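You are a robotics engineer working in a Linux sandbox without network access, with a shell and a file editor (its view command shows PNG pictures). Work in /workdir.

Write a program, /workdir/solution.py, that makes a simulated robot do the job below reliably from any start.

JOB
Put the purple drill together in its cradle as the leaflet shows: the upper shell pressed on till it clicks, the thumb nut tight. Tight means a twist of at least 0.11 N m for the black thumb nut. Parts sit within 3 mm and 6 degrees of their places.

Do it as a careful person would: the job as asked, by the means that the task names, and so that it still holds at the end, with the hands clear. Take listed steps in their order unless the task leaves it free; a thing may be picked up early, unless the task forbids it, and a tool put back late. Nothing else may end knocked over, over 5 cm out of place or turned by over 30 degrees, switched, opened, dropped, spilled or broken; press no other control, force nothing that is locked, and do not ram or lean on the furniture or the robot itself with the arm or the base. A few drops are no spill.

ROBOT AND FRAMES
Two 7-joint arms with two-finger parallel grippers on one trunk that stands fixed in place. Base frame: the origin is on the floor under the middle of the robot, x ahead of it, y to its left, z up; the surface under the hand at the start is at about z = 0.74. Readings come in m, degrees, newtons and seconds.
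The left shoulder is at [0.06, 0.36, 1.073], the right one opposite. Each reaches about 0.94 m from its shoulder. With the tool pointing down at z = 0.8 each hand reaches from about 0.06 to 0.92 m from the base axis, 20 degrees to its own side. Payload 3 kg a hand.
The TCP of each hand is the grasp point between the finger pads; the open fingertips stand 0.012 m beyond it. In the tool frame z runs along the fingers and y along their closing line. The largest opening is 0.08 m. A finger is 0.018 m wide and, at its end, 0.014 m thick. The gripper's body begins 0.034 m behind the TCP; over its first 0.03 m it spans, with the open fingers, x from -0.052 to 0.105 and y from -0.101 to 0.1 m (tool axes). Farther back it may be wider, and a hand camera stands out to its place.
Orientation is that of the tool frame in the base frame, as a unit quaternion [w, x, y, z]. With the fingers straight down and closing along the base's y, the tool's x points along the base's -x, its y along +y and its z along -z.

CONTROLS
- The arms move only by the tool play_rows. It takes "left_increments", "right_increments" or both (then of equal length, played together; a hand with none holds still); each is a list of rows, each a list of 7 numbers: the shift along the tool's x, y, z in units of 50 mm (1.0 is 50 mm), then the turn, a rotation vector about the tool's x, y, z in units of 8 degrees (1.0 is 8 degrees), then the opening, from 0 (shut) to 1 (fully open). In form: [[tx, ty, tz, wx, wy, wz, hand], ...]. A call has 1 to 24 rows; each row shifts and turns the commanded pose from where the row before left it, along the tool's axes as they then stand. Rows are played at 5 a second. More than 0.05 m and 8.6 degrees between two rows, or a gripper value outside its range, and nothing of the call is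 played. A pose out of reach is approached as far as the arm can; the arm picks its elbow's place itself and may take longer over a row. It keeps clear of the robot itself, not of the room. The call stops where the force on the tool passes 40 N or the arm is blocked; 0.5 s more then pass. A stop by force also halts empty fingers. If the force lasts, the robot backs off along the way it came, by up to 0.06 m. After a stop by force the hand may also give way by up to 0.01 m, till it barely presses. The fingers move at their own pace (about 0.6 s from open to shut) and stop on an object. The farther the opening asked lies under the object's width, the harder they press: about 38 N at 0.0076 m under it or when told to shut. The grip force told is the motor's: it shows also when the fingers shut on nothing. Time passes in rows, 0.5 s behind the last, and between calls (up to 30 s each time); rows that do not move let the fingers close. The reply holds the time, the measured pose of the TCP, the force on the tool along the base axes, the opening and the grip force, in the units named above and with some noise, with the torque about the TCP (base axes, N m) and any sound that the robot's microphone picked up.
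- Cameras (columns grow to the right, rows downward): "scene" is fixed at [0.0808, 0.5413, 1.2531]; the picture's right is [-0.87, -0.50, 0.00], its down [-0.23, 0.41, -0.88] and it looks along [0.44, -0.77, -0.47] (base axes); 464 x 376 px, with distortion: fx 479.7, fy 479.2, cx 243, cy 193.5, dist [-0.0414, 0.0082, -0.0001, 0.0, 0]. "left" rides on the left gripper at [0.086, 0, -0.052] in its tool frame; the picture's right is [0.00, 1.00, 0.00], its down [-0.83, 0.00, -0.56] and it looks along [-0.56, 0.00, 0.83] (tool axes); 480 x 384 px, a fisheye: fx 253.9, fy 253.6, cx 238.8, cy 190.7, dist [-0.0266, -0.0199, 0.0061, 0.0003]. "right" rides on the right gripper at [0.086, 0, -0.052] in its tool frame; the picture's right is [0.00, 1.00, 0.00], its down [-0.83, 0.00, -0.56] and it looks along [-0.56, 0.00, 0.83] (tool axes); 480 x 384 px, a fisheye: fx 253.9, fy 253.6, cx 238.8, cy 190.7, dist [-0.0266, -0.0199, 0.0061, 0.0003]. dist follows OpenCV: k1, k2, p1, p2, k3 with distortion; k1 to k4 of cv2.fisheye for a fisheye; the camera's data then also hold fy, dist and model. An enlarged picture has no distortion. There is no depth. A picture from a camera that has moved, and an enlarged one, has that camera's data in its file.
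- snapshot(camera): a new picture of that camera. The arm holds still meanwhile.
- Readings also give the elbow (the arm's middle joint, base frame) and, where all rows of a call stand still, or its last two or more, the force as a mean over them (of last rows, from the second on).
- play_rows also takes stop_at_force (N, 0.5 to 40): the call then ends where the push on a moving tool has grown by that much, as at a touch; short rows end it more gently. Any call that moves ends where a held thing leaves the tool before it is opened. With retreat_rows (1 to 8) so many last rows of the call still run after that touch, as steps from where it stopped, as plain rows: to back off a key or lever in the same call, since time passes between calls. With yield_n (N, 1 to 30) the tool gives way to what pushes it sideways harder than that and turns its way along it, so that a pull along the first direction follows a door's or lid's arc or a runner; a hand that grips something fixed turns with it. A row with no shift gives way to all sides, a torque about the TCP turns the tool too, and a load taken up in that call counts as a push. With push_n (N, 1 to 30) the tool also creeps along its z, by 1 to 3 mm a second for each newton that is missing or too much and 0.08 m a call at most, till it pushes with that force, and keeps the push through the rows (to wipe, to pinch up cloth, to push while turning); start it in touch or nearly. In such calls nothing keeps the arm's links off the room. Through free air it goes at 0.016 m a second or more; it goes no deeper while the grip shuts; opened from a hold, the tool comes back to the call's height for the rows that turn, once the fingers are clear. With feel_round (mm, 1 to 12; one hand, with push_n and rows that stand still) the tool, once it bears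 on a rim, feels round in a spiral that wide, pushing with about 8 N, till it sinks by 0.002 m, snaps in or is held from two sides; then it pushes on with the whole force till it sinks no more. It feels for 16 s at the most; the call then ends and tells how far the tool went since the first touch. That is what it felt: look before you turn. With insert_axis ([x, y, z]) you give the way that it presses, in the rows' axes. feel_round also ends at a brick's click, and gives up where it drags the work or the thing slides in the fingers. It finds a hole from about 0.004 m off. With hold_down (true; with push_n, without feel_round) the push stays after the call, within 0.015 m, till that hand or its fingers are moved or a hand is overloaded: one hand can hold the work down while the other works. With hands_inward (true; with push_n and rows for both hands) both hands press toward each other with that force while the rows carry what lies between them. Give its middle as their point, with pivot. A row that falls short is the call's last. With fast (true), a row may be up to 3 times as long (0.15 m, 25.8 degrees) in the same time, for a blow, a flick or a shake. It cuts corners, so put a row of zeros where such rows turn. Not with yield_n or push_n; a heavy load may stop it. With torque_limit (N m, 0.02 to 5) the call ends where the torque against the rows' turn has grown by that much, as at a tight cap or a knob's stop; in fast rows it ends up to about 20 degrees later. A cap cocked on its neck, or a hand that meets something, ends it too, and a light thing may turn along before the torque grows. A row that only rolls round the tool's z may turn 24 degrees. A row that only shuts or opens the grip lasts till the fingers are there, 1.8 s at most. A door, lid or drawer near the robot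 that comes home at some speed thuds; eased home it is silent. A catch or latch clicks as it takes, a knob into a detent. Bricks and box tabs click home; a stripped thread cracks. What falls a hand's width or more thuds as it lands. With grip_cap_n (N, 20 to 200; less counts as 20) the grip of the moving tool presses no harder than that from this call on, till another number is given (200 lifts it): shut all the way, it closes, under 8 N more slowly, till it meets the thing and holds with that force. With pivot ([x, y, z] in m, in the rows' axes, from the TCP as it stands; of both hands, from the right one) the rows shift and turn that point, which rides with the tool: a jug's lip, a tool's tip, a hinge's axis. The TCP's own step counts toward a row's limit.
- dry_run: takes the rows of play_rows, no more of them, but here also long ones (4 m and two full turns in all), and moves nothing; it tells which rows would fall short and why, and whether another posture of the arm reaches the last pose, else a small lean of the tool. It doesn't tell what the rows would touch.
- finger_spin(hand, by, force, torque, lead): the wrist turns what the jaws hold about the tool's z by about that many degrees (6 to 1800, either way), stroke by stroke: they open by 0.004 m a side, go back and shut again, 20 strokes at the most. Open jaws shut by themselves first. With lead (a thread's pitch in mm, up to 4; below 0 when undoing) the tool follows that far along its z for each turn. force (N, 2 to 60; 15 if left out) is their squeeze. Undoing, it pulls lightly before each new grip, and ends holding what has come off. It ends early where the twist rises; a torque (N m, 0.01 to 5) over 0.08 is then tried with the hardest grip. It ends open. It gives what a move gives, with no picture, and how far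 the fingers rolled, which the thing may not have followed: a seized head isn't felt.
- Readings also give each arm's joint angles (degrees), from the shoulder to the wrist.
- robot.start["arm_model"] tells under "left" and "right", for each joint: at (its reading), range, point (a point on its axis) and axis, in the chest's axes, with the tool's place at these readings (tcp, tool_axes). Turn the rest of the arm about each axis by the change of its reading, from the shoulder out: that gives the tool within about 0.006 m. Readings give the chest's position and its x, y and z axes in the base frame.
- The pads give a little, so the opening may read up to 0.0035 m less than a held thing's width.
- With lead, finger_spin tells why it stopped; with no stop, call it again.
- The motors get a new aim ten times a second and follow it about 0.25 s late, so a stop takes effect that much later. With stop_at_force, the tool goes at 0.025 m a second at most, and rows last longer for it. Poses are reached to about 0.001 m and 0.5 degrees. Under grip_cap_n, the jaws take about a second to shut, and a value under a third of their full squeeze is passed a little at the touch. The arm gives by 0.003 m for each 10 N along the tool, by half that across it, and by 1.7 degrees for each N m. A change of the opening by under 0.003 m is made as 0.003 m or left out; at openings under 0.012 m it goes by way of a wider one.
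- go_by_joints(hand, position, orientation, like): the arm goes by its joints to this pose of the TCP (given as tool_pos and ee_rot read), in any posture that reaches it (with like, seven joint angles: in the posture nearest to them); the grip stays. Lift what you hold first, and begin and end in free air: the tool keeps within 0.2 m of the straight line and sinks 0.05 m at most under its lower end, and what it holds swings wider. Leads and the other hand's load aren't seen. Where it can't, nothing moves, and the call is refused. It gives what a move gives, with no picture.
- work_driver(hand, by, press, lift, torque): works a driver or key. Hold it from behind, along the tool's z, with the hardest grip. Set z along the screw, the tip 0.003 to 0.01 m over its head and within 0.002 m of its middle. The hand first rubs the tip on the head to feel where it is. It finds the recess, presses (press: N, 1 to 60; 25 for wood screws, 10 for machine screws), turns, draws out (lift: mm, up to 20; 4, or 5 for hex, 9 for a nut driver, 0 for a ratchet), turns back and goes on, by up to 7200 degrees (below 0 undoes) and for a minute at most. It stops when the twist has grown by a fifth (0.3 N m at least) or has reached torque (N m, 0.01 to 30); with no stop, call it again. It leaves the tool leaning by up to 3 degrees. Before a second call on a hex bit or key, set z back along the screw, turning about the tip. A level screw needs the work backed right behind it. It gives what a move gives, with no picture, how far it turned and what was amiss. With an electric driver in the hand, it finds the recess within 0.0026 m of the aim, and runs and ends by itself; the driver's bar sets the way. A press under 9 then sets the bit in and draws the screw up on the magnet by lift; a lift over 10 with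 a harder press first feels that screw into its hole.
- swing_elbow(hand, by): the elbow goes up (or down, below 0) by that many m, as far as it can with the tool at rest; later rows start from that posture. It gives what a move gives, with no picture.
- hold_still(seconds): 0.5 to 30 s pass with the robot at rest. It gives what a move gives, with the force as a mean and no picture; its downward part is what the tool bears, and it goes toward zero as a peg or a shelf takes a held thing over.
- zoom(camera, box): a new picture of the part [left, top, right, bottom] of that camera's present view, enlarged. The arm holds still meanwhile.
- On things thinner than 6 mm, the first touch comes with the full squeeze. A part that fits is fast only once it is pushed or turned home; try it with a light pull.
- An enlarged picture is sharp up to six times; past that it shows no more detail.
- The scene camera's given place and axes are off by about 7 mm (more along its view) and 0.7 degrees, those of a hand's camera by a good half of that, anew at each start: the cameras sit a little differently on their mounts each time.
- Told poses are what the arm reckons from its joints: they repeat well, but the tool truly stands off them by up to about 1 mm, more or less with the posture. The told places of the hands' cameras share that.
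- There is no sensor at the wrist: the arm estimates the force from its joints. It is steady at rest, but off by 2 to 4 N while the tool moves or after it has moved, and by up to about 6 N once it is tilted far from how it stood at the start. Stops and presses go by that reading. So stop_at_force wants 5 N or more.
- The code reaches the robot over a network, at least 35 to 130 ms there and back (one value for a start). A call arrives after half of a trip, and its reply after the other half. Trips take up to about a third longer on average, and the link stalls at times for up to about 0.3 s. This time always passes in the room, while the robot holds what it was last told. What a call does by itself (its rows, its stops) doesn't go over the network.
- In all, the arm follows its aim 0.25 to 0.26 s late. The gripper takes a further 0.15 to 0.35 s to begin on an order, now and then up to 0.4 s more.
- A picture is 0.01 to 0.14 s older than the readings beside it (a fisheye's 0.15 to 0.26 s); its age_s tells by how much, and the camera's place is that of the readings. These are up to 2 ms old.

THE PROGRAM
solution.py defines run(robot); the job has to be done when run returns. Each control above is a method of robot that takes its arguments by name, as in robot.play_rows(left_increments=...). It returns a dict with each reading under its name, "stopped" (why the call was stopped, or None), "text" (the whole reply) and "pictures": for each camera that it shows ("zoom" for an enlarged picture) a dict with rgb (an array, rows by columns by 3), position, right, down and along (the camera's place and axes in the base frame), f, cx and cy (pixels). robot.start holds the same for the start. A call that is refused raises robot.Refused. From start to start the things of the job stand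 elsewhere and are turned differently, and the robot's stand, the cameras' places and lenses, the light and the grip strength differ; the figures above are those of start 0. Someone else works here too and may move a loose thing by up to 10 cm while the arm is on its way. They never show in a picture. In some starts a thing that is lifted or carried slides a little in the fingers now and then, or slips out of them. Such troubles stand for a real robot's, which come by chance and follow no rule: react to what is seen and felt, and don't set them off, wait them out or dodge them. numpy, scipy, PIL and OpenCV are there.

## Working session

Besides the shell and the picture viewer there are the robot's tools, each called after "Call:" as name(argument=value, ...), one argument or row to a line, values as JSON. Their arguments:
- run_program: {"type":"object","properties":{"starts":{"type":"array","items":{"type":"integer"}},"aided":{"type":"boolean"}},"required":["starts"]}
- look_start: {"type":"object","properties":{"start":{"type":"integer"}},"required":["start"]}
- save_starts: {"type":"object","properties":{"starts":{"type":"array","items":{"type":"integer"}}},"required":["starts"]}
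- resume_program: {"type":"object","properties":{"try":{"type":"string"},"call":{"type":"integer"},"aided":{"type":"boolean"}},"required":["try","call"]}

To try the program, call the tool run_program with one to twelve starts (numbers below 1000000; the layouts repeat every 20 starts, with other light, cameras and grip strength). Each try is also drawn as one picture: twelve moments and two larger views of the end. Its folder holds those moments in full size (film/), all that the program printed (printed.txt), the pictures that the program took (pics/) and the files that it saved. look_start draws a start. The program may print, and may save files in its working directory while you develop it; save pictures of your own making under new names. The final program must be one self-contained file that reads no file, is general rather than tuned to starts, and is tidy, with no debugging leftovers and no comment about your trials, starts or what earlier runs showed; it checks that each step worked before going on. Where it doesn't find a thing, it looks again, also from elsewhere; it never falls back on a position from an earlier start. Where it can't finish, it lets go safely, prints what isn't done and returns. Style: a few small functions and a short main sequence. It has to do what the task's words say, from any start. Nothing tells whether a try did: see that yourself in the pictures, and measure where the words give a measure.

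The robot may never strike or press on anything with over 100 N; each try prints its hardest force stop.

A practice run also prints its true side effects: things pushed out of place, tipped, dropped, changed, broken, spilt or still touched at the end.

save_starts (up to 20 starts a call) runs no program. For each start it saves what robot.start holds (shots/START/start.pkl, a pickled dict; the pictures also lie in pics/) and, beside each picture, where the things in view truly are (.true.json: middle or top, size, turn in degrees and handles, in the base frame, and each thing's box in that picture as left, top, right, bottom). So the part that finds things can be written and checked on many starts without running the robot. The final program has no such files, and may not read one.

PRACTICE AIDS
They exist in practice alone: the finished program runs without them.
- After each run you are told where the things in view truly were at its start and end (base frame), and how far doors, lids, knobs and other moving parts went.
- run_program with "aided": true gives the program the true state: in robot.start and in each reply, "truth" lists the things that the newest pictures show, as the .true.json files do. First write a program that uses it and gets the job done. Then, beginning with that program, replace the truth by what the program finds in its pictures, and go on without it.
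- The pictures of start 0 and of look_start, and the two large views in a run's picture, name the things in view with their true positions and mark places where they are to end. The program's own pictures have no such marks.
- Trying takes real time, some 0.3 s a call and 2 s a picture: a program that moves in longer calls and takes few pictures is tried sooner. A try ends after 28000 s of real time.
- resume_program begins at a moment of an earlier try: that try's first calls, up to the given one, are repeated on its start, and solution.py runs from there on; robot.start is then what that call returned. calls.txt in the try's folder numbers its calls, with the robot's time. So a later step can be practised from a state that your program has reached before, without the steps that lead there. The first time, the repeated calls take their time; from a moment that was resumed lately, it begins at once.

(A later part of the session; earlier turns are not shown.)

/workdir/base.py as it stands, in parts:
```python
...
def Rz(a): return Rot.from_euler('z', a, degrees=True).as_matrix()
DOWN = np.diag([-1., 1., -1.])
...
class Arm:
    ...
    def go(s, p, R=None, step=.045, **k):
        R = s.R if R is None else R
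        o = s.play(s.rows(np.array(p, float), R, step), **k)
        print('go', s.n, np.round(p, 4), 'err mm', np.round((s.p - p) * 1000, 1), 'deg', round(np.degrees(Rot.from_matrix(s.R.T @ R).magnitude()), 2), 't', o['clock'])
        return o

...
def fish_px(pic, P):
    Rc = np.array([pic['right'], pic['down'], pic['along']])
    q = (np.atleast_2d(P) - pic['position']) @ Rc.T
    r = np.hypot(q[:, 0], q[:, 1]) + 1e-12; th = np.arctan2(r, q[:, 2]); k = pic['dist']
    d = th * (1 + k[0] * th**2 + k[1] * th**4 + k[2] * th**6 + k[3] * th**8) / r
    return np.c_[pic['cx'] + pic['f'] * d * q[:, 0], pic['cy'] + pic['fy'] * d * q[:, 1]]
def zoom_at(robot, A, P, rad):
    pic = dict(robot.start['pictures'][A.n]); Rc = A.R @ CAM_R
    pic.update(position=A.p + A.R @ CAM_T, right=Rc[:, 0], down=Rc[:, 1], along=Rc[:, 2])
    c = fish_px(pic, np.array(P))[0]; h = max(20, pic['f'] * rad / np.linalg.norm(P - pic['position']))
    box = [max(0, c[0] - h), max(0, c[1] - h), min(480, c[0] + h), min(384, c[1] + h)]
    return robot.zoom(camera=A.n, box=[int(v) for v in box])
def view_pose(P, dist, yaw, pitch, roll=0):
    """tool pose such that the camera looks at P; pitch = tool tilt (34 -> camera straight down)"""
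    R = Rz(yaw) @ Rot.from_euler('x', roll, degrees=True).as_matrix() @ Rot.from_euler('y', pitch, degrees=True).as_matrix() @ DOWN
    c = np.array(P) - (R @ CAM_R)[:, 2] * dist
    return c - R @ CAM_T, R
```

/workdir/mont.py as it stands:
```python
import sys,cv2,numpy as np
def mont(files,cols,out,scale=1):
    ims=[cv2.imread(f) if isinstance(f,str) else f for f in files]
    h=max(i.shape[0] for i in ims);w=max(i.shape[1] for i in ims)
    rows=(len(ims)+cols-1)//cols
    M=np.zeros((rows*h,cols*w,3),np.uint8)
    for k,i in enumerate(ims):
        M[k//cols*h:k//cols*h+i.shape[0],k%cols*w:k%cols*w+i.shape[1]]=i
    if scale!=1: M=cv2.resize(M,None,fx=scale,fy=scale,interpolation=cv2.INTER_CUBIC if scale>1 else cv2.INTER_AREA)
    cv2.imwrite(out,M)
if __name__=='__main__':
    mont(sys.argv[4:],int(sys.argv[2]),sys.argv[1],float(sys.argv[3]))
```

View /workdir/tmp/a.png

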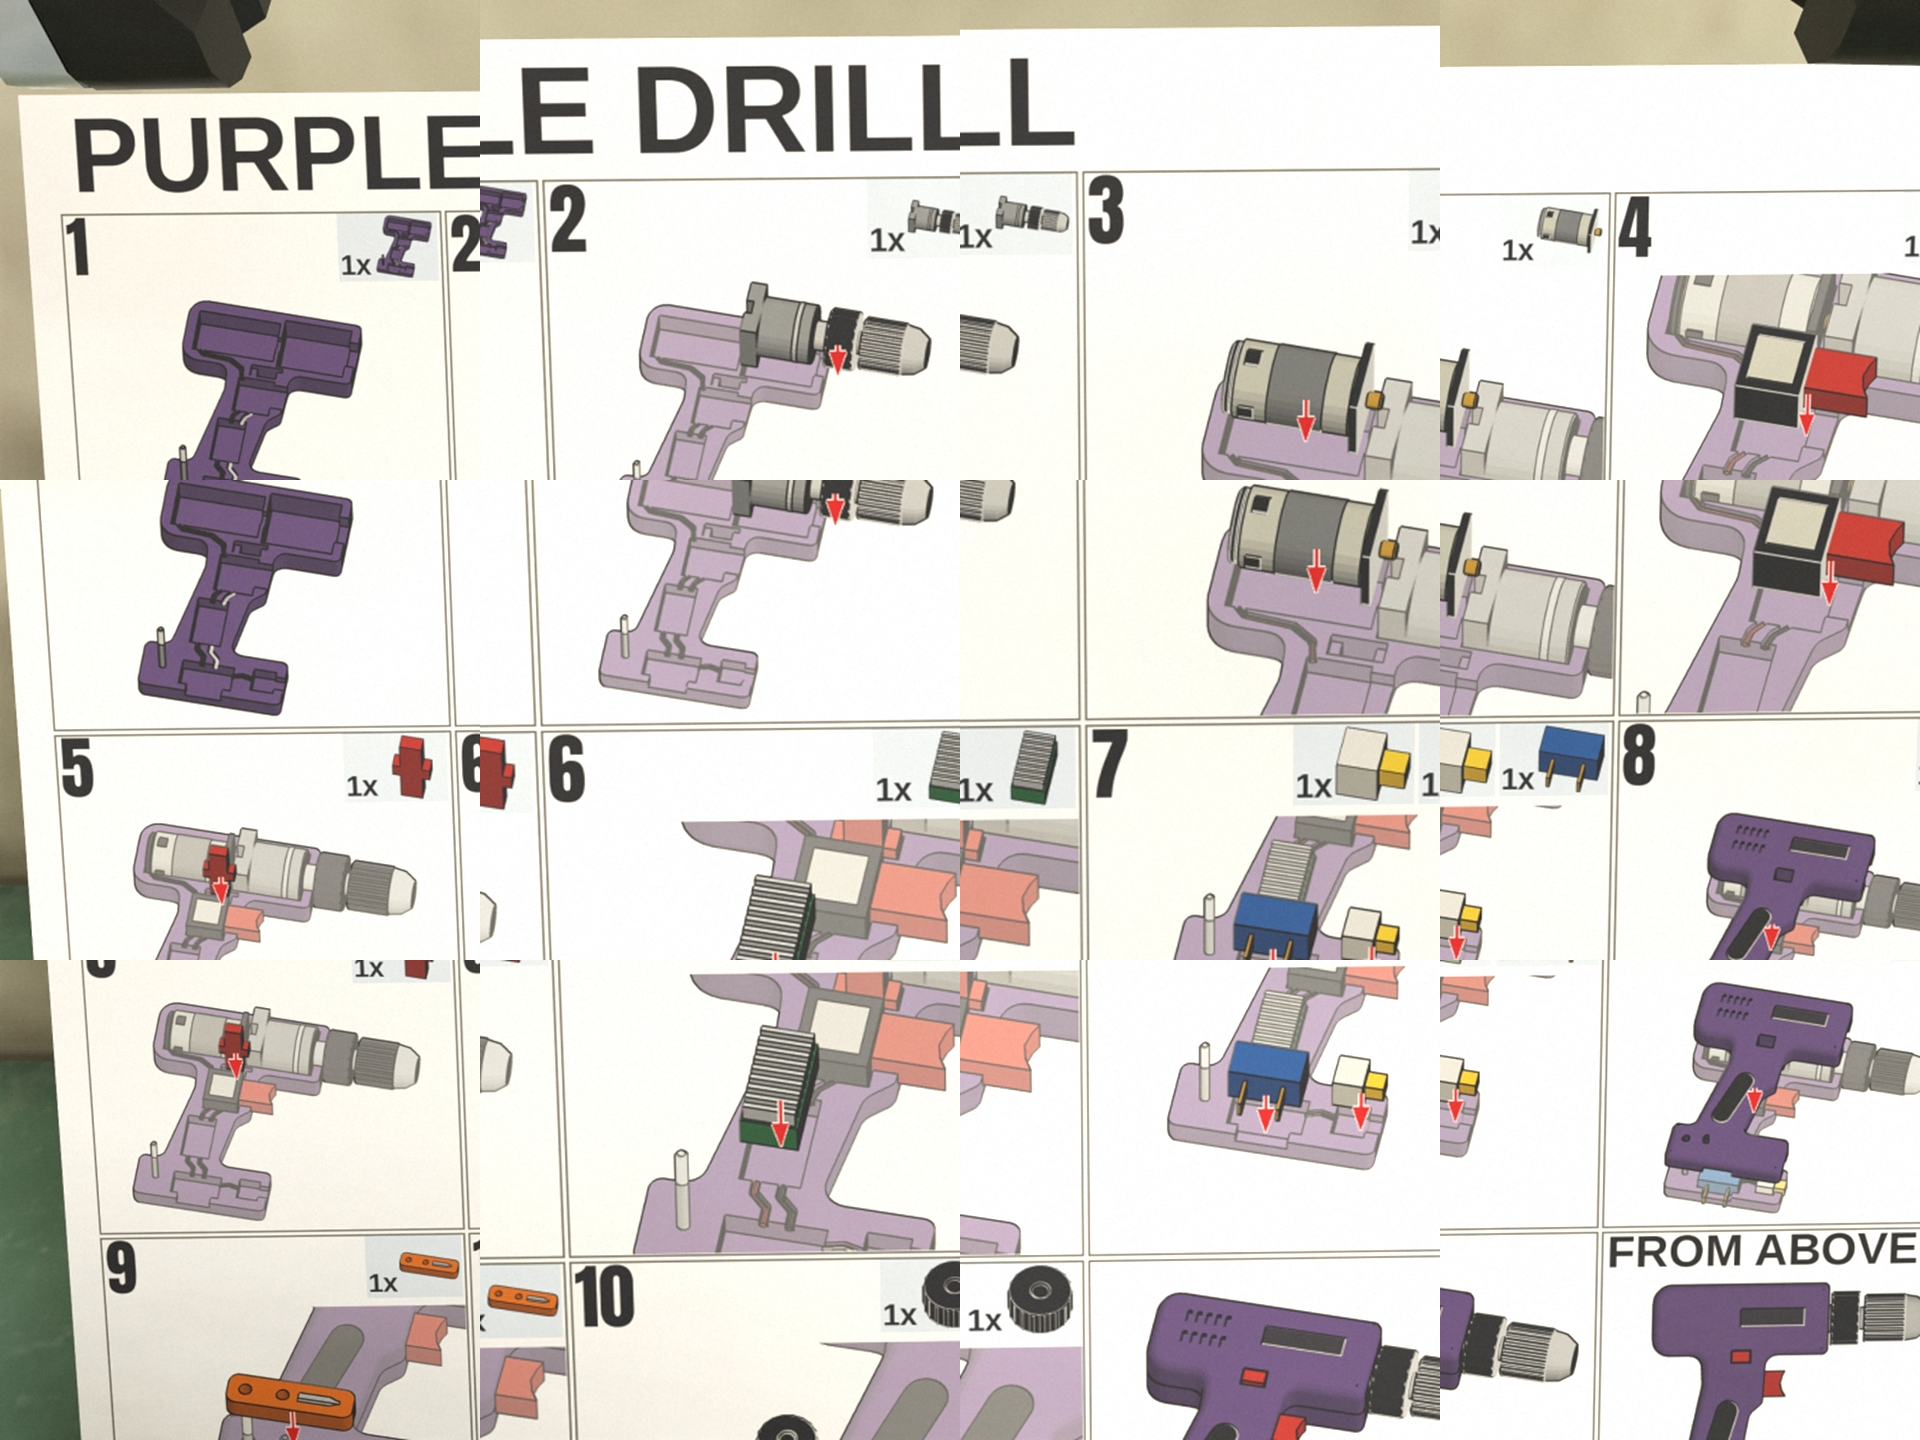

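View /workdir/tmp/b.png

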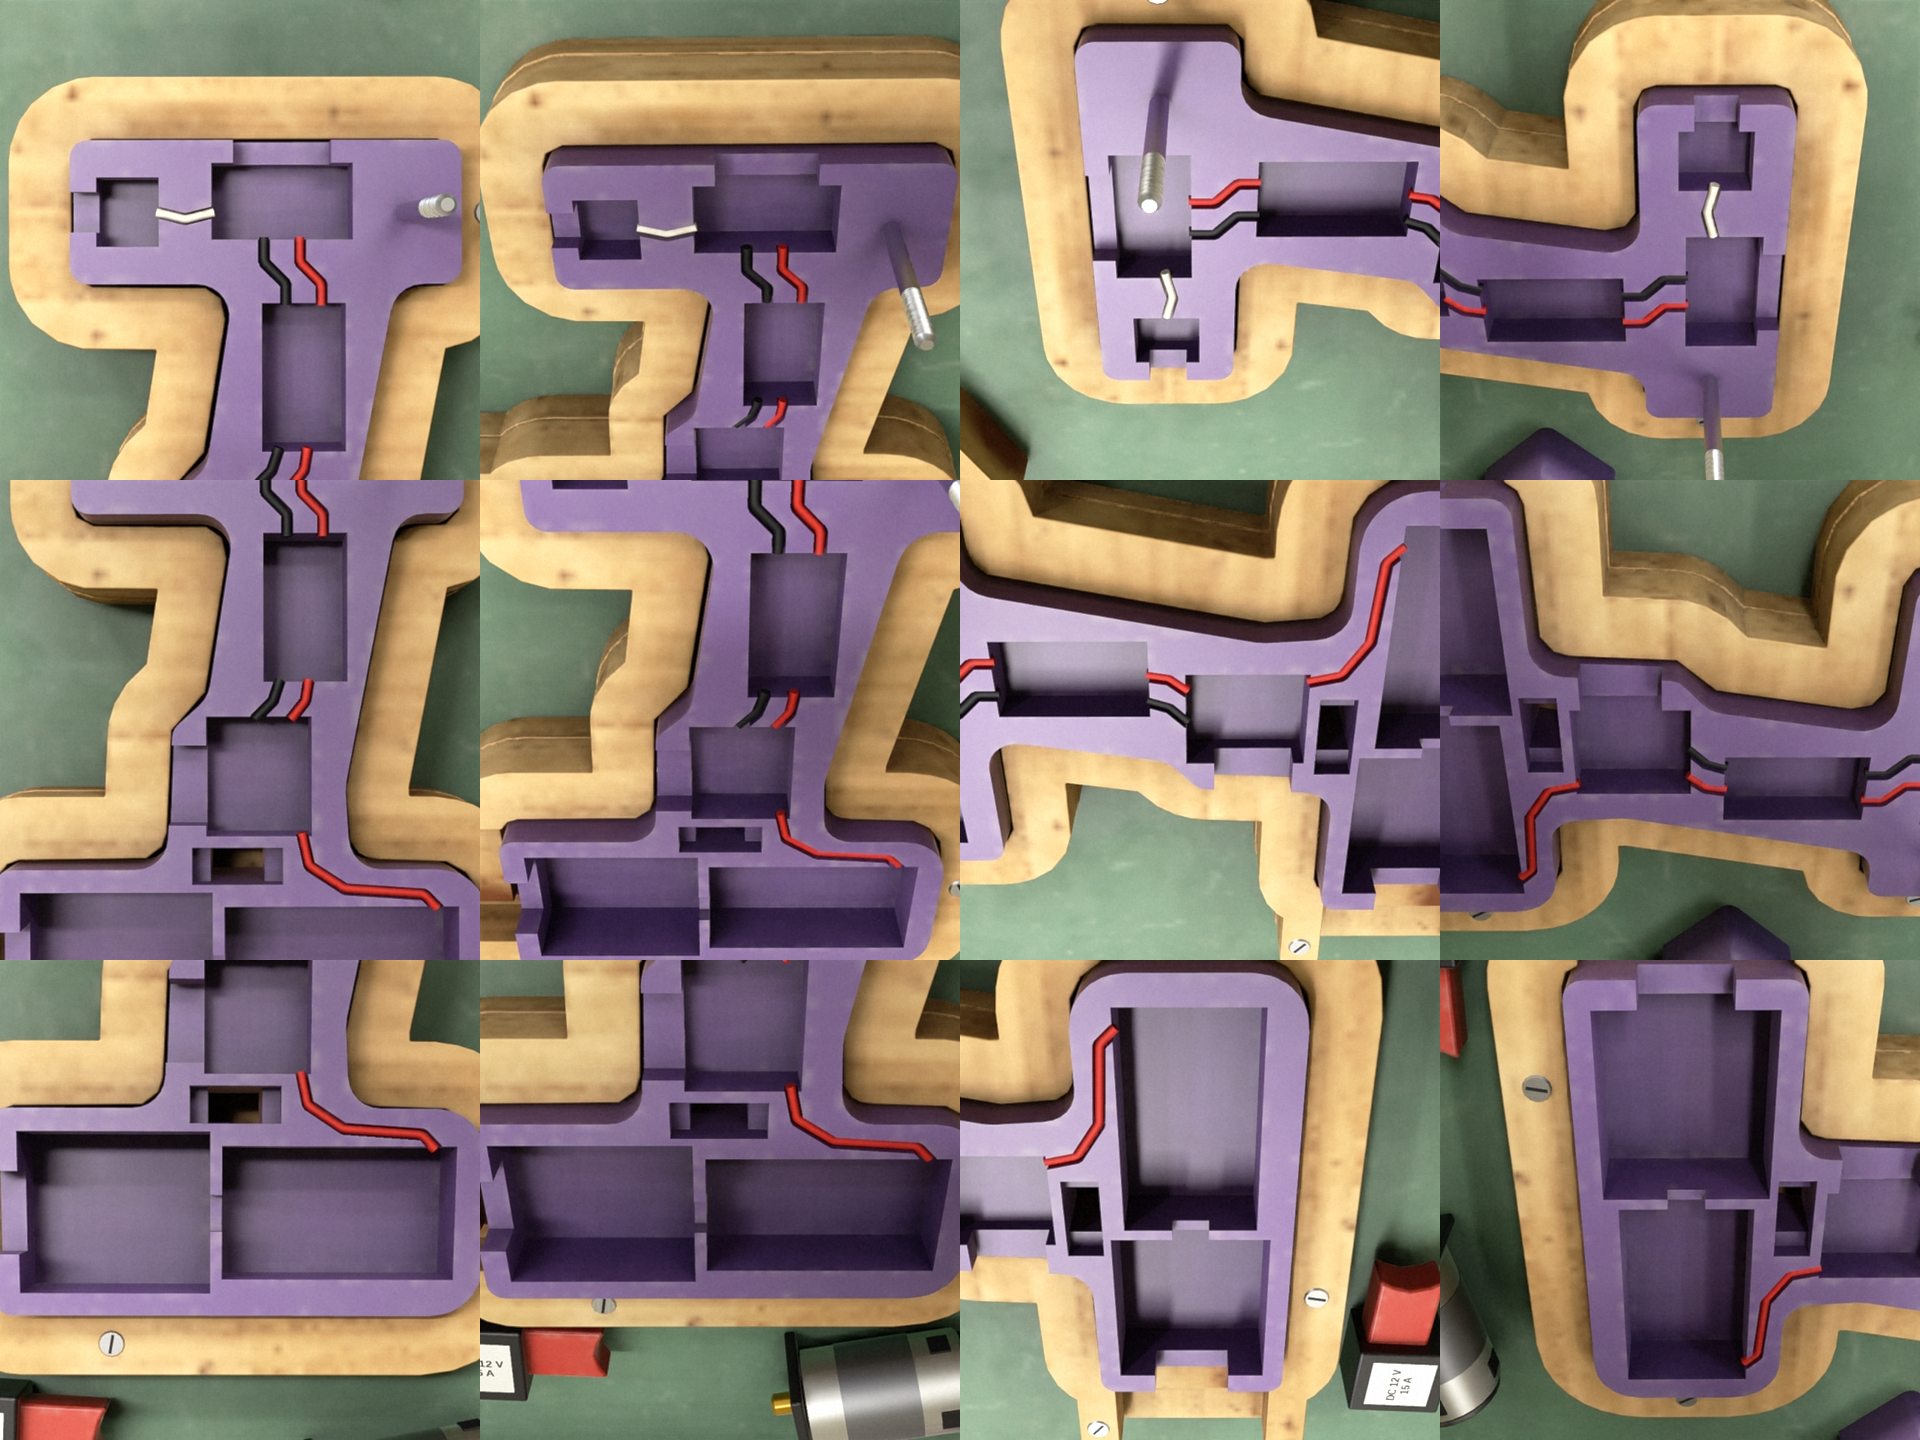

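```bash
cd /workdir; cat > ex1.py <<'E'
LOG=[]
def rec(o,tag):
    LOG.append((tag,{k:v for k,v in o.items() if k!='text'}))
def run(robot):
    L=Arm(robot,'left'); R=Arm(robot,'right')
    T={t['name']:t for t in robot.start['truth']}
    o=L.go([0.35,0.55,1.1])
    C=np.array(T['lower drill shell']['centre'])-[0,0,.015]
    cur=[0]
    def view(P,d,yaw,pitch,rad,tag):
        p,Rm=view_pose(P,d,yaw,pitch)
        if abs(yaw-cur[0])>100:
            R.go((R.p+p)/2+[0,0,.03],Rz((yaw+cur[0])/2)@DOWN)
        cur[0]=yaw
        R.go(p,Rm); robot.hold_still(seconds=.5)
        rec(zoom_at(robot,R,P,rad),tag)
    for yaw,pitch in [(0,34),(0,0),(-90,0),(90,0),(180,0),(90,25)]:
        for dx in [0.06,-0.06]:
            view(C+[dx,0,0],0.24,yaw,pitch,.075,'lower drill shell')
    for n,rad,d in [('upper drill shell',.13,.28),('contact block',.035,.22),('direction slider',.045,.24),('bit holder',.04,.22),('black thumb nut',.02,.22),('work light',.022,.22),('speed control board',.032,.22),('trigger switch',.04,.22),('drill motor',.05,.24),('drill gearbox',.085,.26)]:
        t=T[n]; P=np.array(t['centre'])
        y0=(t['yaw']+95)%90-95
        view(P,d,y0+90 if y0<-45 else y0,34,rad,n)
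        for k in range(4):
            view(P,d,y0+90*k,-5,rad,n)
    pickle.dump(LOG,open('log.pkl','wb'))
E
cat base.py ex1.py > solution.py
```

```text
(no output)
```

Call:
run_program(
  starts=[2],
  aided=true,
)

```text
start 2: the program ran to its end; ended at 288 s after 197 calls; force stops 0; side effects: none; picture: runs/004_start2/film.png
truly, at the start (base frame, m): drill motor middle [0.656, -0.266, 0.758], turned 100.0 degrees; drill gearbox middle [0.738, -0.334, 0.762], turned 84.0 degrees; trigger switch middle [0.626, -0.175, 0.752], turned 104.0 degrees; speed control board middle [0.617, -0.411, 0.751], turned 101.0 degrees; contact block middle [0.423, 0.02, 0.751], turned -128.0 degrees; work light middle [0.462, -0.339, 0.75], turned 165.0 degrees; direction slider middle [0.501, -0.124, 0.769], turned -95.0 degrees; bit holder middle [0.538, -0.219, 0.746], turned -9.0 degrees; upper drill shell middle [0.471, 0.232, 0.755], turned 117.0 degrees; black thumb nut middle [0.494, -0.29, 0.749], turned -60.0 degrees; battery cell middle [0.592, 0.393, 0.766], turned 90.0 degrees; battery cell middle [0.538, 0.393, 0.766], turned 90.0 degrees; lower drill shell middle [0.621, -0.003, 0.79], turned -90.0 degrees; slider stand middle [0.501, -0.124, 0.752], turned -95.0 degrees; battery cell middle [0.592, 0.447, 0.766], turned 90.0 degrees; cell stand middle [0.565, 0.42, 0.748], turned -90.0 degrees
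truly, at the end (base frame, m): drill motor middle [0.656, -0.266, 0.758], turned 100.0 degrees; drill gearbox middle [0.738, -0.334, 0.762], turned 84.0 degrees; trigger switch middle [0.626, -0.175, 0.752], turned 104.0 degrees; speed control board middle [0.617, -0.411, 0.751], turned 101.0 degrees; contact block middle [0.423, 0.02, 0.751], turned -128.0 degrees; work light middle [0.462, -0.339, 0.75], turned 165.0 degrees; direction slider middle [0.501, -0.124, 0.769], turned -95.0 degrees; bit holder middle [0.538, -0.219, 0.746], turned -9.0 degrees; upper drill shell middle [0.471, 0.232, 0.755], turned 117.0 degrees; black thumb nut middle [0.494, -0.29, 0.749], turned -60.0 degrees; slider stand middle [0.501, -0.124, 0.752], turned -95.0 degrees; lower drill shell middle [0.621, -0.003, 0.79], turned -90.0 degrees; purple drill leaflet middle [0.909, 0.039, 0.873], turned -91.0 degrees; battery cell middle [0.538, 0.447, 0.766], turned 90.0 degrees; battery cell middle [0.538, 0.393, 0.766], turned 90.0 degrees; battery cell middle [0.592, 0.447, 0.766], turned 90.0 degrees

go right [ 0.4514 -0.3146  0.8749] err mm [-0.3 -1.1  1. ] deg 0.53 t 156.9
go right [ 0.5186 -0.3326  0.8749] err mm [ 0.3 -0.  -0.8] deg 0.36 t 161.0
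go right [ 0.5366 -0.2654  0.8749] err mm [0.4 0.2 0.3] deg 0.18 t 165.3
go right [ 0.5193 -0.3074  0.907 ] err mm [-0.3 -0.3 -0. ] deg 0.17 t 170.0
go right [ 0.5017 -0.3496  0.8788] err mm [-0.4  0.  -0.3] deg 0.3 t 173.7
go right [ 0.4145 -0.3263  0.8759] err mm [ 0.6 -0.2  0.3] deg 0.07 t 176.6
go right [ 0.4493 -0.3865  0.8759] err mm [0.4 0.3 0.2] deg 0.32 t 180.9
go right [ 0.5095 -0.3517  0.8759] err mm [ 0.2 -0.3 -0.8] deg 0.29 t 185.0
go right [ 0.4747 -0.2915  0.8759] err mm [-0.1  0.9  0.3] deg 0.34 t 189.8
go right [ 0.5659 -0.3469  0.908 ] err mm [-0.1 -0.9 -0.3] deg 0.47 t 194.9
go right [ 0.6573 -0.4032  0.8798] err mm [-0.4 -0.3  0.4] deg 0.26 t 198.9
go right [ 0.6076 -0.3627  0.8769] err mm [ 0.4  0.  -0.2] deg 0.23 t 203.2
go right [ 0.5687 -0.4204  0.8769] err mm [0.5 0.4 0.7] deg 0.82 t 207.4
go right [ 0.6264 -0.4593  0.8769] err mm [-0.9 -1.  -0.8] deg 0.58 t 211.5
go right [ 0.6653 -0.4016  0.8769] err mm [ 1.2 -0.1  0.5] deg 0.28 t 215.8
go right [ 0.6662 -0.2834  0.9091] err mm [-0.7 -0.  -0.2] deg 0.23 t 220.0
go right [ 0.6658 -0.1651  0.8808] err mm [-1.1  0.4 -0.1] deg 0.44 t 223.2
go right [ 0.6141 -0.1273  0.8779] err mm [0.9 0.1 1. ] deg 0.54 t 227.6
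go right [ 0.5783 -0.1869  0.8779] err mm [ 0.4 -0.6 -0.7] deg 0.3 t 231.9
go right [ 0.6379 -0.2227  0.8779] err mm [-0.3 -0.2  0.7] deg 0.26 t 235.9
go right [ 0.6737 -0.1631  0.8779] err mm [ 0.  -1.  -0.2] deg 0.28 t 240.0
go right [ 0.685  -0.2115  0.9223] err mm [0.5 0.4 0.1] deg 0.43 t 244.5
go right [ 0.6963 -0.2589  0.9068] err mm [-0.9  0.4  0.5] deg 0.31 t 247.6
go right [ 0.6453 -0.2051  0.8994] err mm [ 0.5 -1.1 -0.6] deg 0.24 t 251.9
go right [ 0.5951 -0.2767  0.8994] err mm [-0.4  0.5  0.4] deg 0.45 t 256.0
go right [ 0.6667 -0.3269  0.8994] err mm [ 0.3 -0.5  0.1] deg 0.49 t 260.1
go right [ 0.7169 -0.2553  0.8994] err mm [-0.5 -0.2 -0.4] deg 0.26 t 264.4
go right [ 0.7475 -0.2969  0.9449] err mm [-0.1 -0.1  0.6] deg 0.33 t 268.9
go right [ 0.7786 -0.3383  0.9308] err mm [-10.8  13.6   4.5] deg 32.39 t 271.5
go right [ 0.6639 -0.3262  0.9189] err mm [ 0.2 -1.2 -0.2] deg 0.25 t 274.6
go right [ 0.7302 -0.4081  0.9189] err mm [-0.1  0.7 -0.4] deg 0.42 t 278.9
go right [ 0.8121 -0.3418  0.9189] err mm [-0.2 -0.5  1.2] deg 0.17 t 283.0
go right [ 0.7458 -0.2599  0.9189] err mm [ 11.7 -13.3  -0.6] deg 14.54 t 287.1
```

```bash
cd /workdir; python3 - <<'E'
import pickle,cv2,numpy as np
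from mont import mont
L=pickle.load(open('runs/004_start2/log.pkl','rb'))
ims=[o['pictures']['zoom']['rgb'][:,:,::-1].copy() for t,o in L]
print([(i,t) for i,(t,o) in enumerate(L)])
mont(ims[12:32],5,'tmp/a.png',.8)
mont(ims[32:47],5,'tmp/b.png',.8)
mont(ims[47:],5,'tmp/c.png',.8)
E
```

```text
[(0, 'lower drill shell'), (1, 'lower drill shell'), (2, 'lower drill shell'), (3, 'lower drill shell'), (4, 'lower drill shell'), (5, 'lower drill shell'), (6, 'lower drill shell'), (7, 'lower drill shell'), (8, 'lower drill shell'), (9, 'lower drill shell'), (10, 'lower drill shell'), (11, 'lower drill shell'), (12, 'upper drill shell'), (13, 'upper drill shell'), (14, 'upper drill shell'), (15, 'upper drill shell'), (16, 'upper drill shell'), (17, 'contact block'), (18, 'contact block'), (19, 'contact block'), (20, 'contact block'), (21, 'contact block'), (22, 'direction slider'), (23, 'direction slider'), (24, 'direction slider'), (25, 'direction slider'), (26, 'direction slider'), (27, 'bit holder'), (28, 'bit holder'), (29, 'bit holder'), (30, 'bit holder'), (31, 'bit holder'), (32, 'black thumb nut'), (33, 'black thumb nut'), (34, 'black thumb nut'), (35, 'black thumb nut'), (36, 'black thumb nut'), (37, 'work light'), (38, 'work light'), (39, 'work light'), (40, 'work light'), (41, 'work light'), (42, 'speed control board'), (43, 'speed control board'), (44, 'speed control board'), (45, 'speed control board'), (46, 'speed control board'), (47, 'trigger switch'), (48, 'trigger switch'), (49, 'trigger switch'), (50, 'trigger switch'), (51, 'trigger switch'), (52, 'drill motor'), (53, 'drill motor'), (54, 'drill motor'), (55, 'drill motor'), (56, 'drill motor'), (57, 'drill gearbox'), (58, 'drill gearbox'), (59, 'drill gearbox'), (60, 'drill gearbox'), (61, 'drill gearbox')]
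```

View /workdir/tmp/a.png

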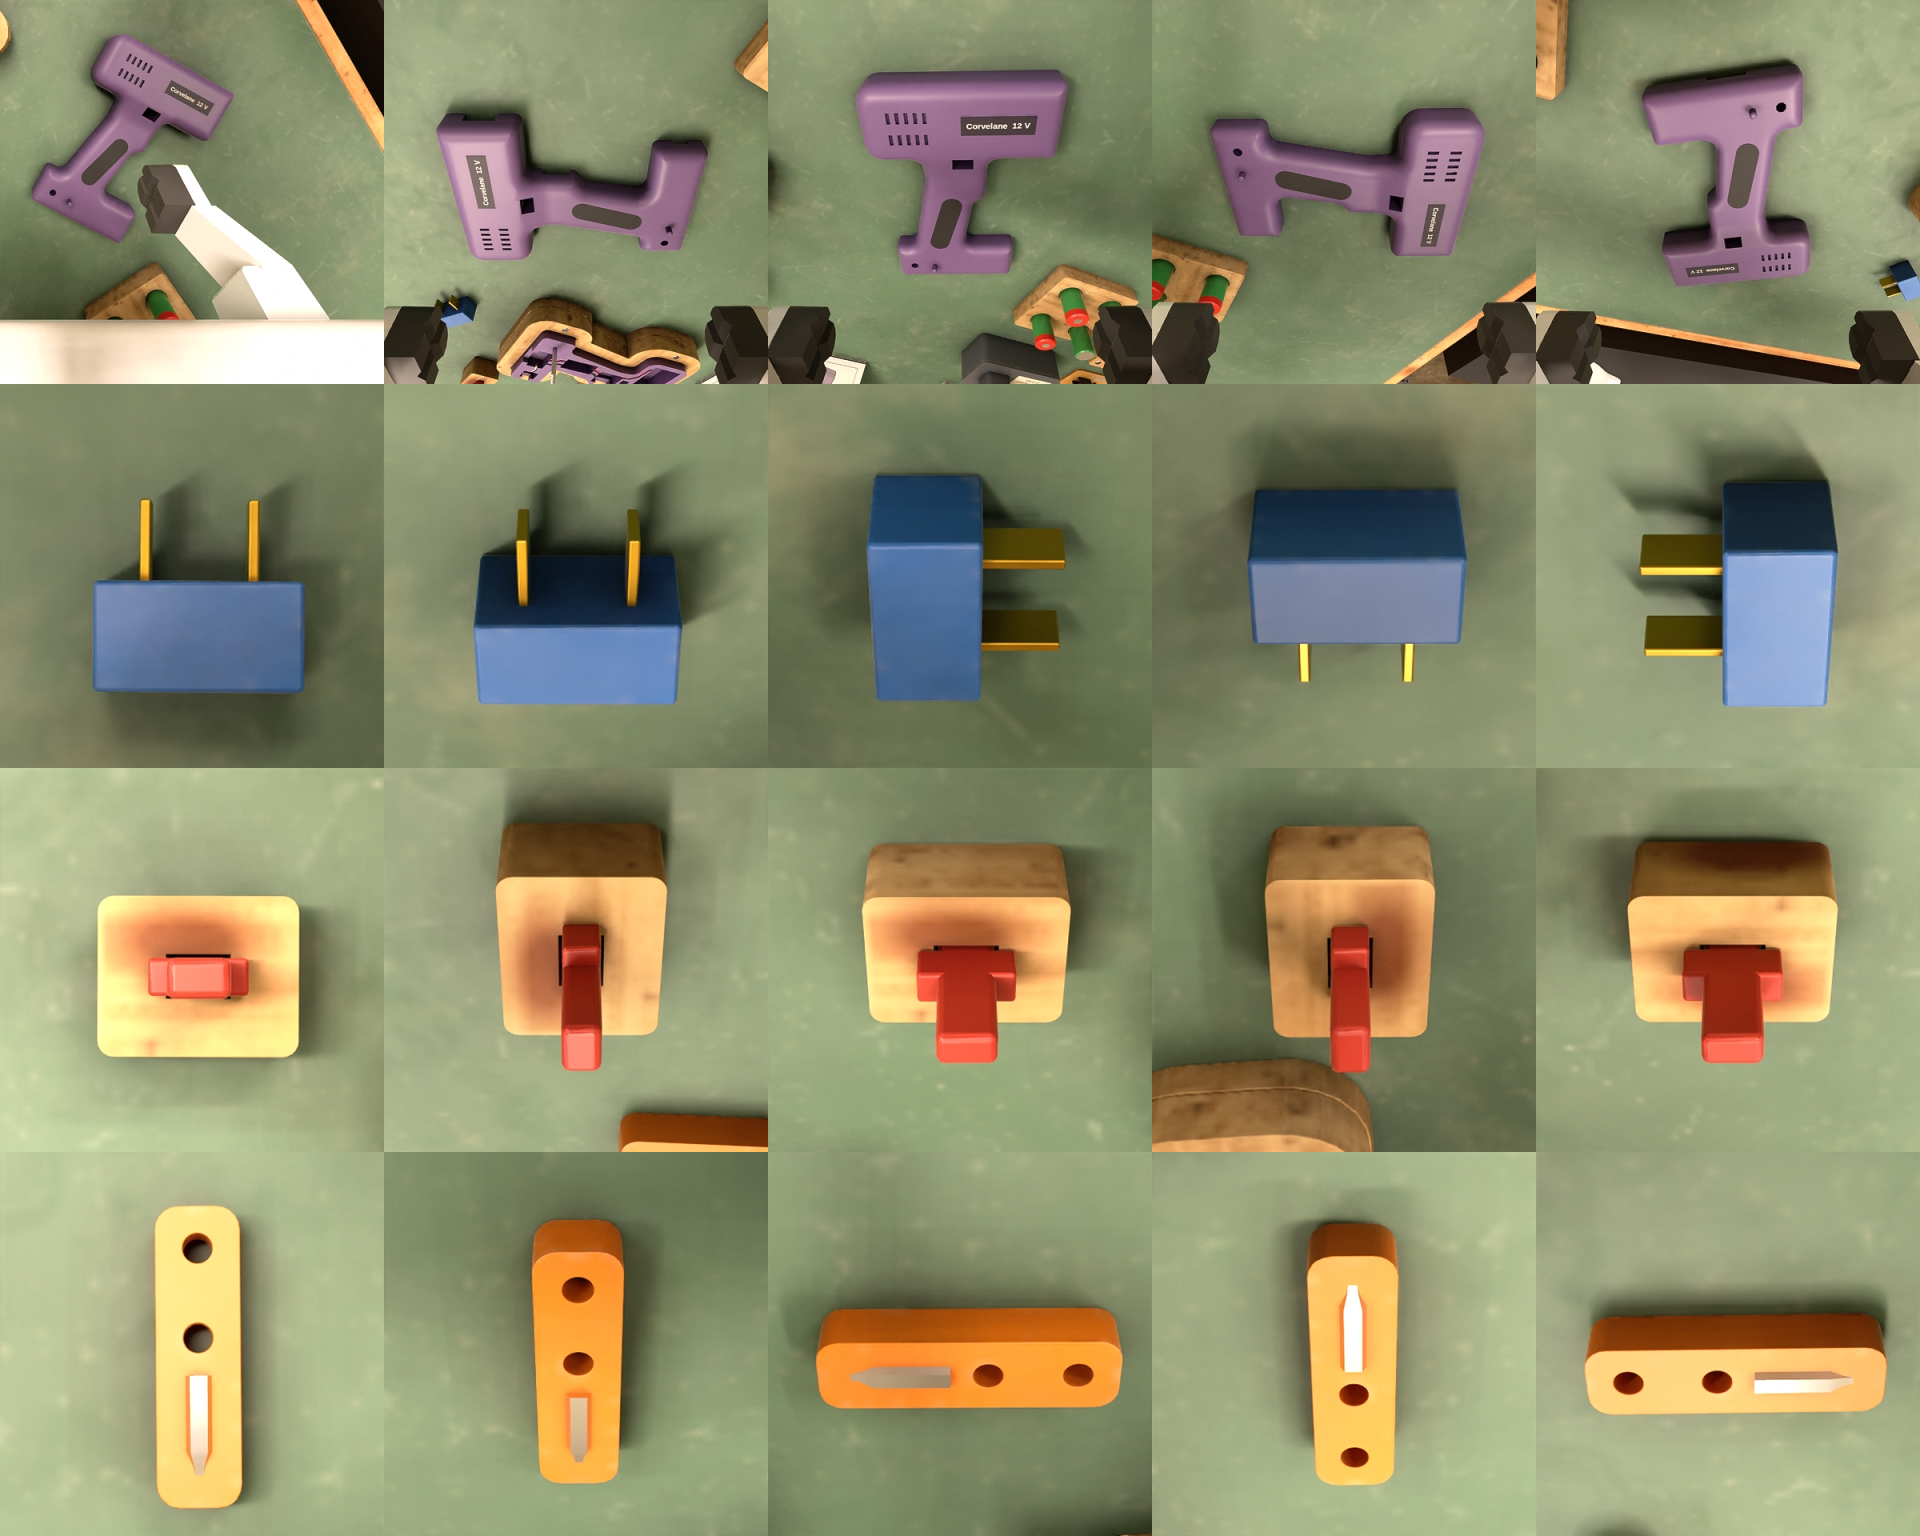

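View /workdir/tmp/b.png

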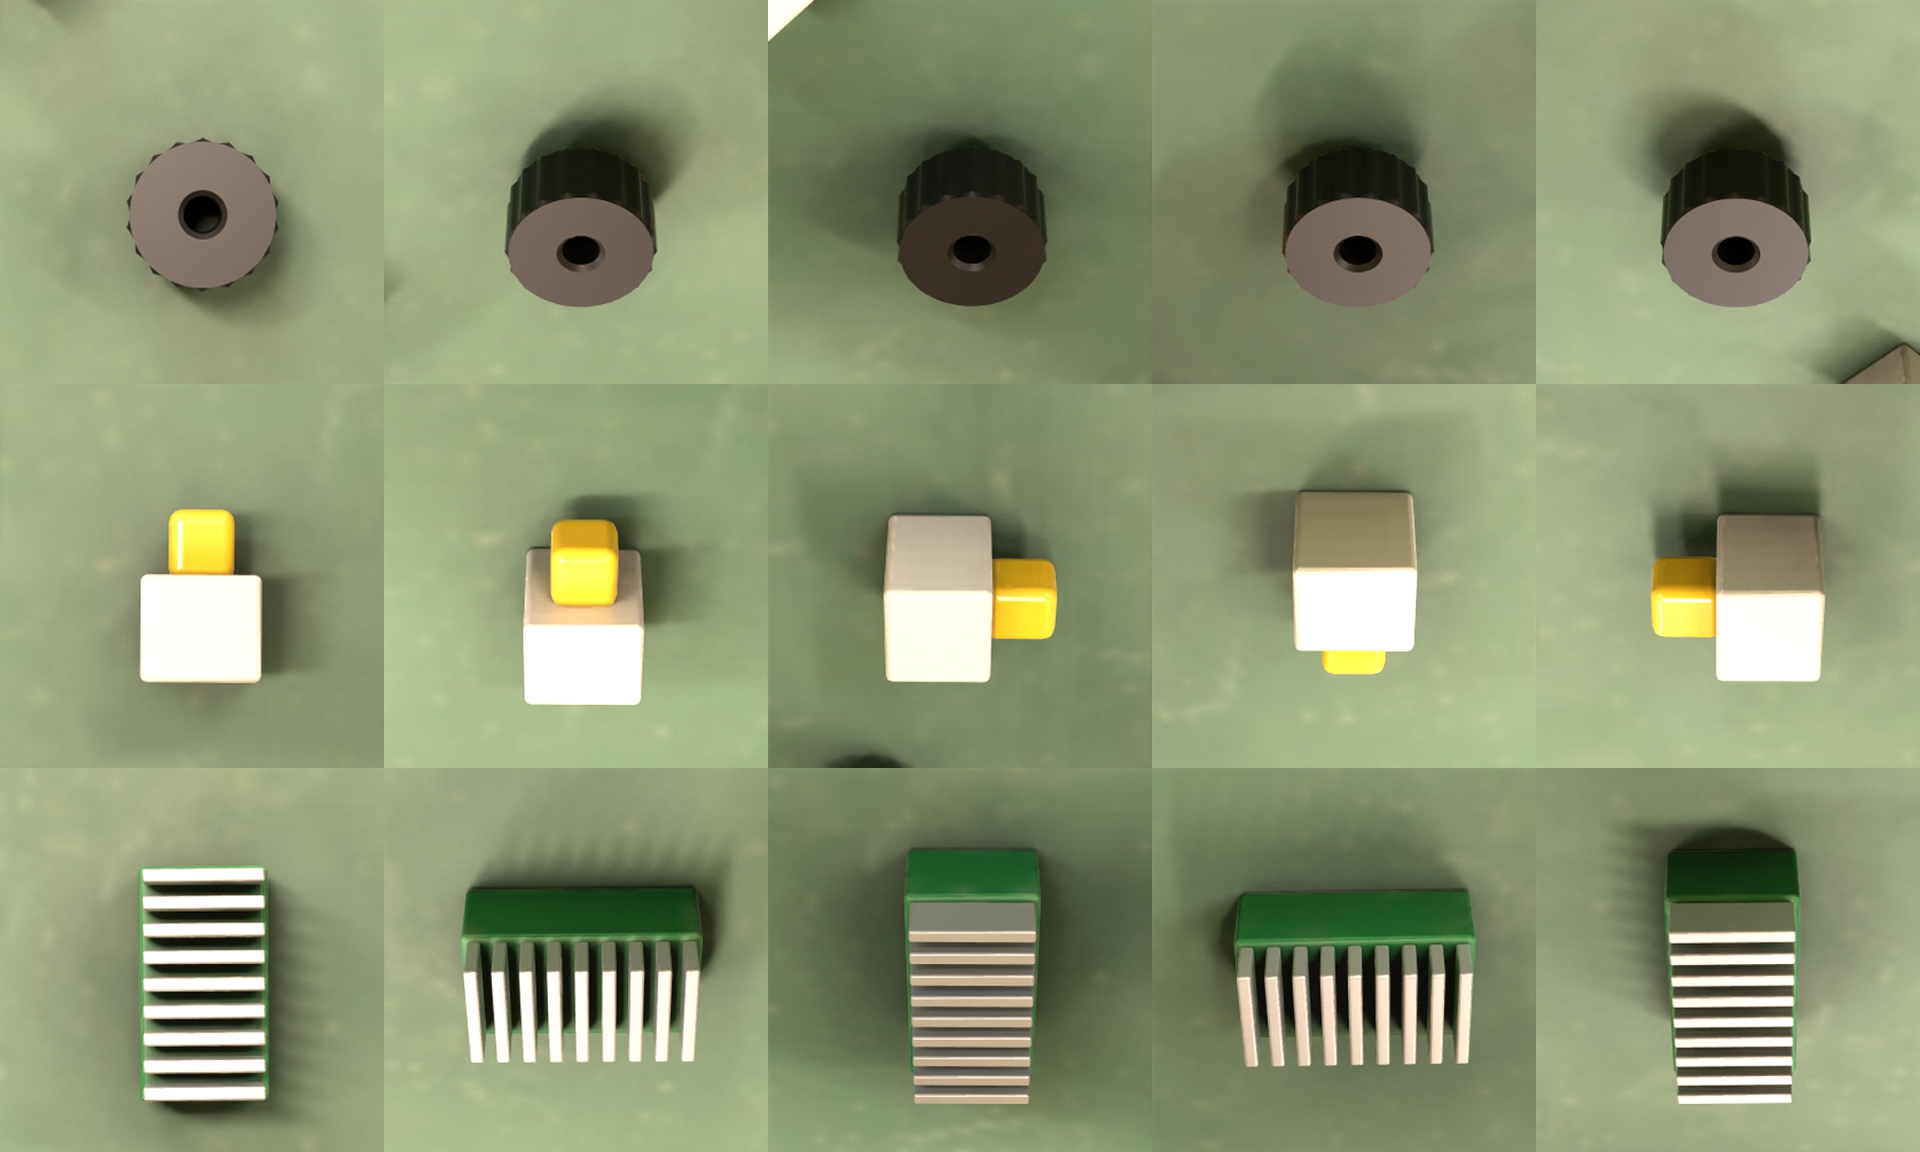

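View /workdir/tmp/c.png

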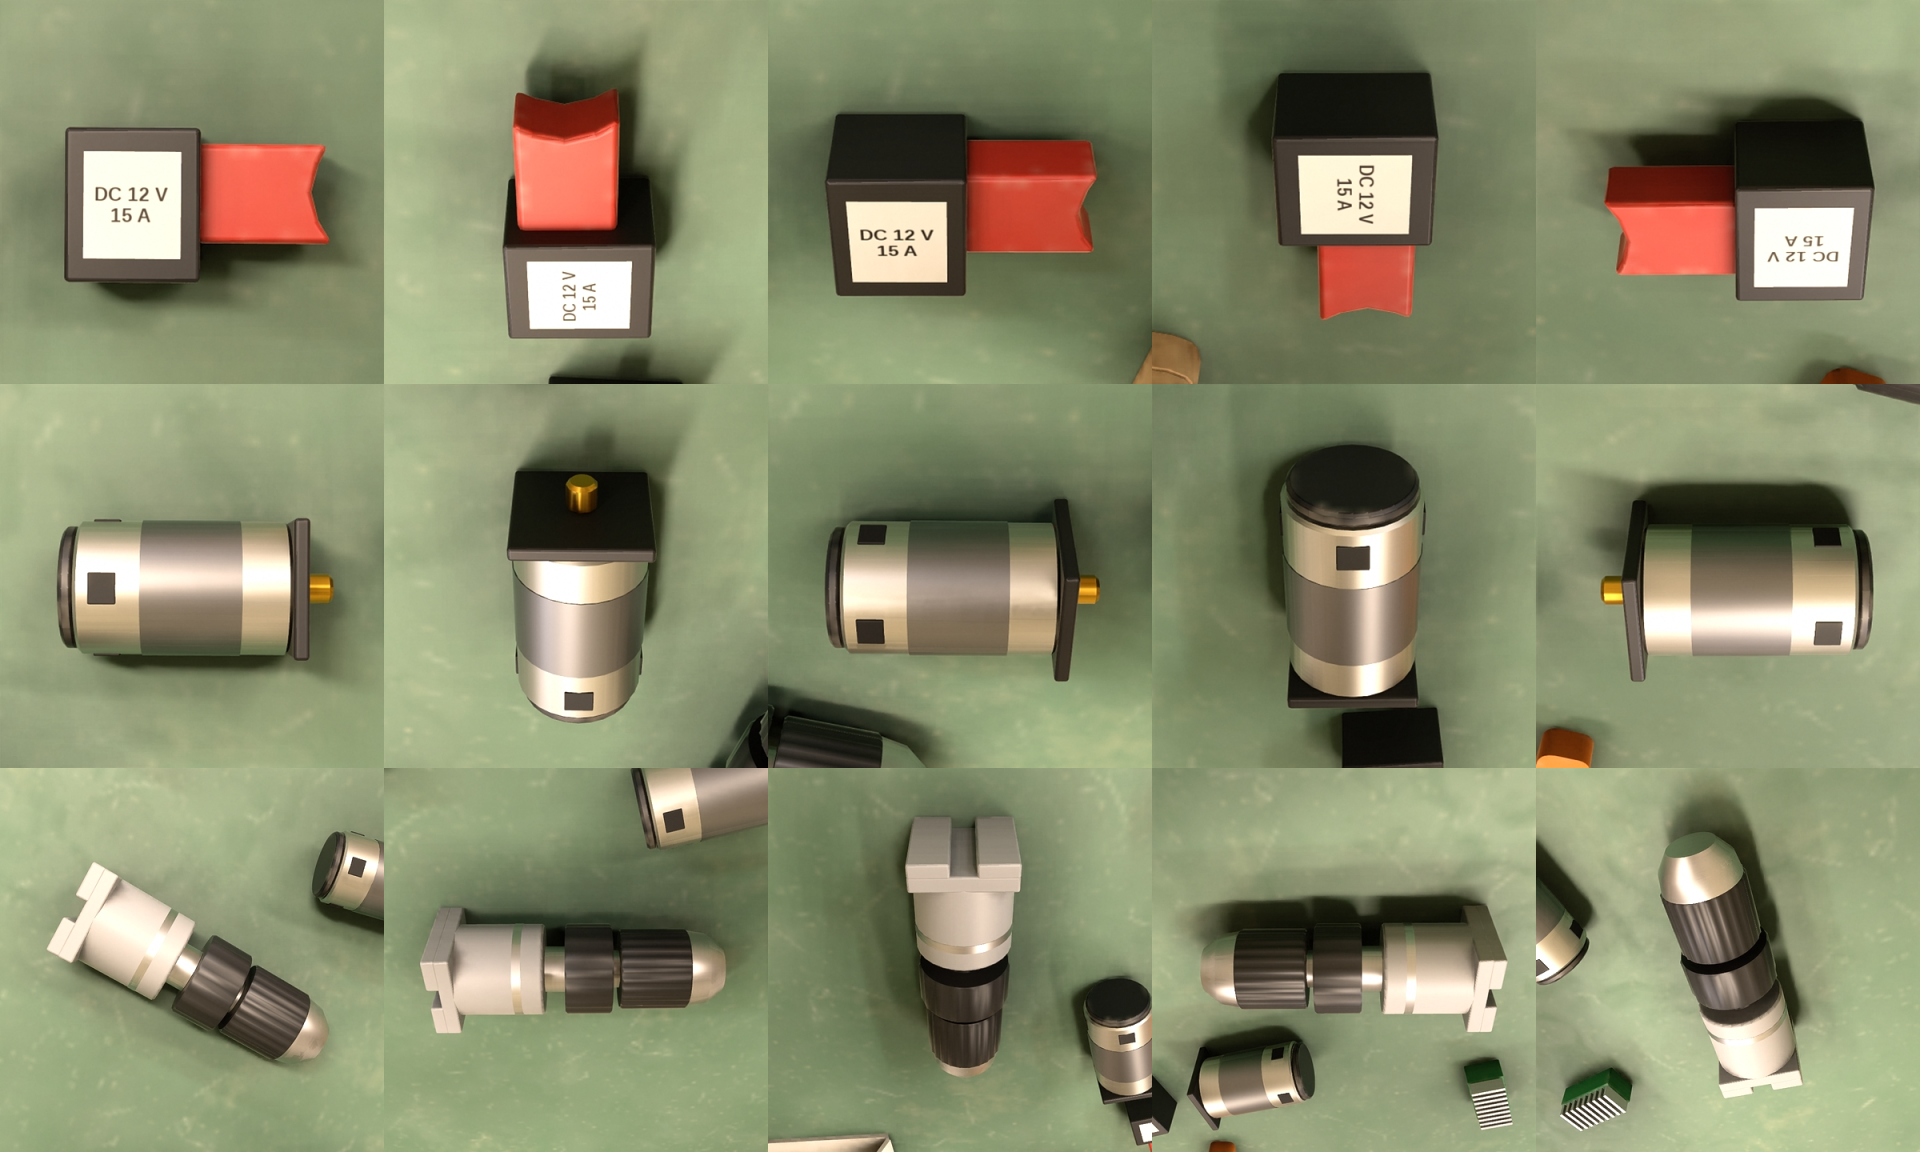

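```bash
cd /workdir; cat > off.py <<'E'
import pickle,cv2,numpy as np
from scipy.spatial.transform import Rotation as Rot
from mont import mont
def T6(v):
    M=np.eye(4); M[:3,:3]=Rot.from_rotvec(v[3:6]).as_matrix(); M[:3,3]=v[:3]; return M
def pose(x,y,z,yaw): return T6([x,y,z,0,0,np.radians(yaw)])
def camT(pic):
    M=np.eye(4); R=np.array([pic['right'],pic['down'],pic['along']]).T
    M[:3,:3]=Rot.from_matrix(R).as_matrix(); M[:3,3]=pic['position']; return M
def ap(M,P): return P@M[:3,:3].T+M[:3,3]
def proj(pic,q): return q[...,:2]/q[...,2:]*pic['f']+[pic['cx'],pic['cy']]
def ortho(pic,Tc,To,xr,yr,z,s,grid=10):
    xs=np.arange(xr[0],xr[1],1/s); ys=np.arange(yr[1],yr[0],-1/s)
    X,Y=np.meshgrid(xs,ys); P=np.dstack([X,Y,X*0+z])/1000
    uv=proj(pic,ap(np.linalg.inv(Tc)@To,P)).astype(np.float32)
    im=cv2.remap(pic['rgb'][:,:,::-1].copy(),uv[...,0],uv[...,1],cv2.INTER_CUBIC)
    if grid: im=gridon(im,xr,yr,s,grid)
    return im
def gridon(im,xr,yr,s,grid):
    o=im.copy()
    for x in range(int(np.ceil(xr[0]/grid)*grid),int(xr[1]),grid):
        u=int(round((x-xr[0])*s)); cv2.line(o,(u,0),(u,im.shape[0]),(255,255,0),1); cv2.putText(im,str(x),(u+2,12),0,.4,(0,255,255),1)
    for y in range(int(np.ceil(yr[0]/grid)*grid),int(yr[1]),grid):
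        v=int(round((yr[1]-y)*s)); cv2.line(o,(0,v),(im.shape[1],v),(255,255,0),1); cv2.putText(im,str(y),(2,v-2),0,.4,(0,255,255),1)
    return cv2.addWeighted(o,.25,im,.75,0)
E
python3 - <<'E'
from off import *
L=pickle.load(open('runs/004_start2/log.pkl','rb'))
To=pose(.621,-.003,.777,-90)
a=ortho(L[0][1]['pictures']['zoom'],camT(L[0][1]['pictures']['zoom']),To,(-90,110),(0,115),0,6)
b=ortho(L[1][1]['pictures']['zoom'],camT(L[1][1]['pictures']['zoom']),To,(-90,110),(-115,0),0,6)
cv2.imwrite('tmp/a.png',np.vstack([a,b]))
for t,o in L[:3]:
    p=o['pictures']['zoom']; q=o['right_ee_rot']; R=Rot.from_quat([*q[1:],q[0]]).as_matrix()
    print(R.T@(p['position']-o['right_tool_pos']), R.T@p['along'], R.T@p['right'],q, p['position'],p['f'],p['cx'],p['cy'])
E
```

```text
Traceback (most recent call last):
  File "<stdin>", line 8, in <module>
KeyError: 'right_ee_rot'
```

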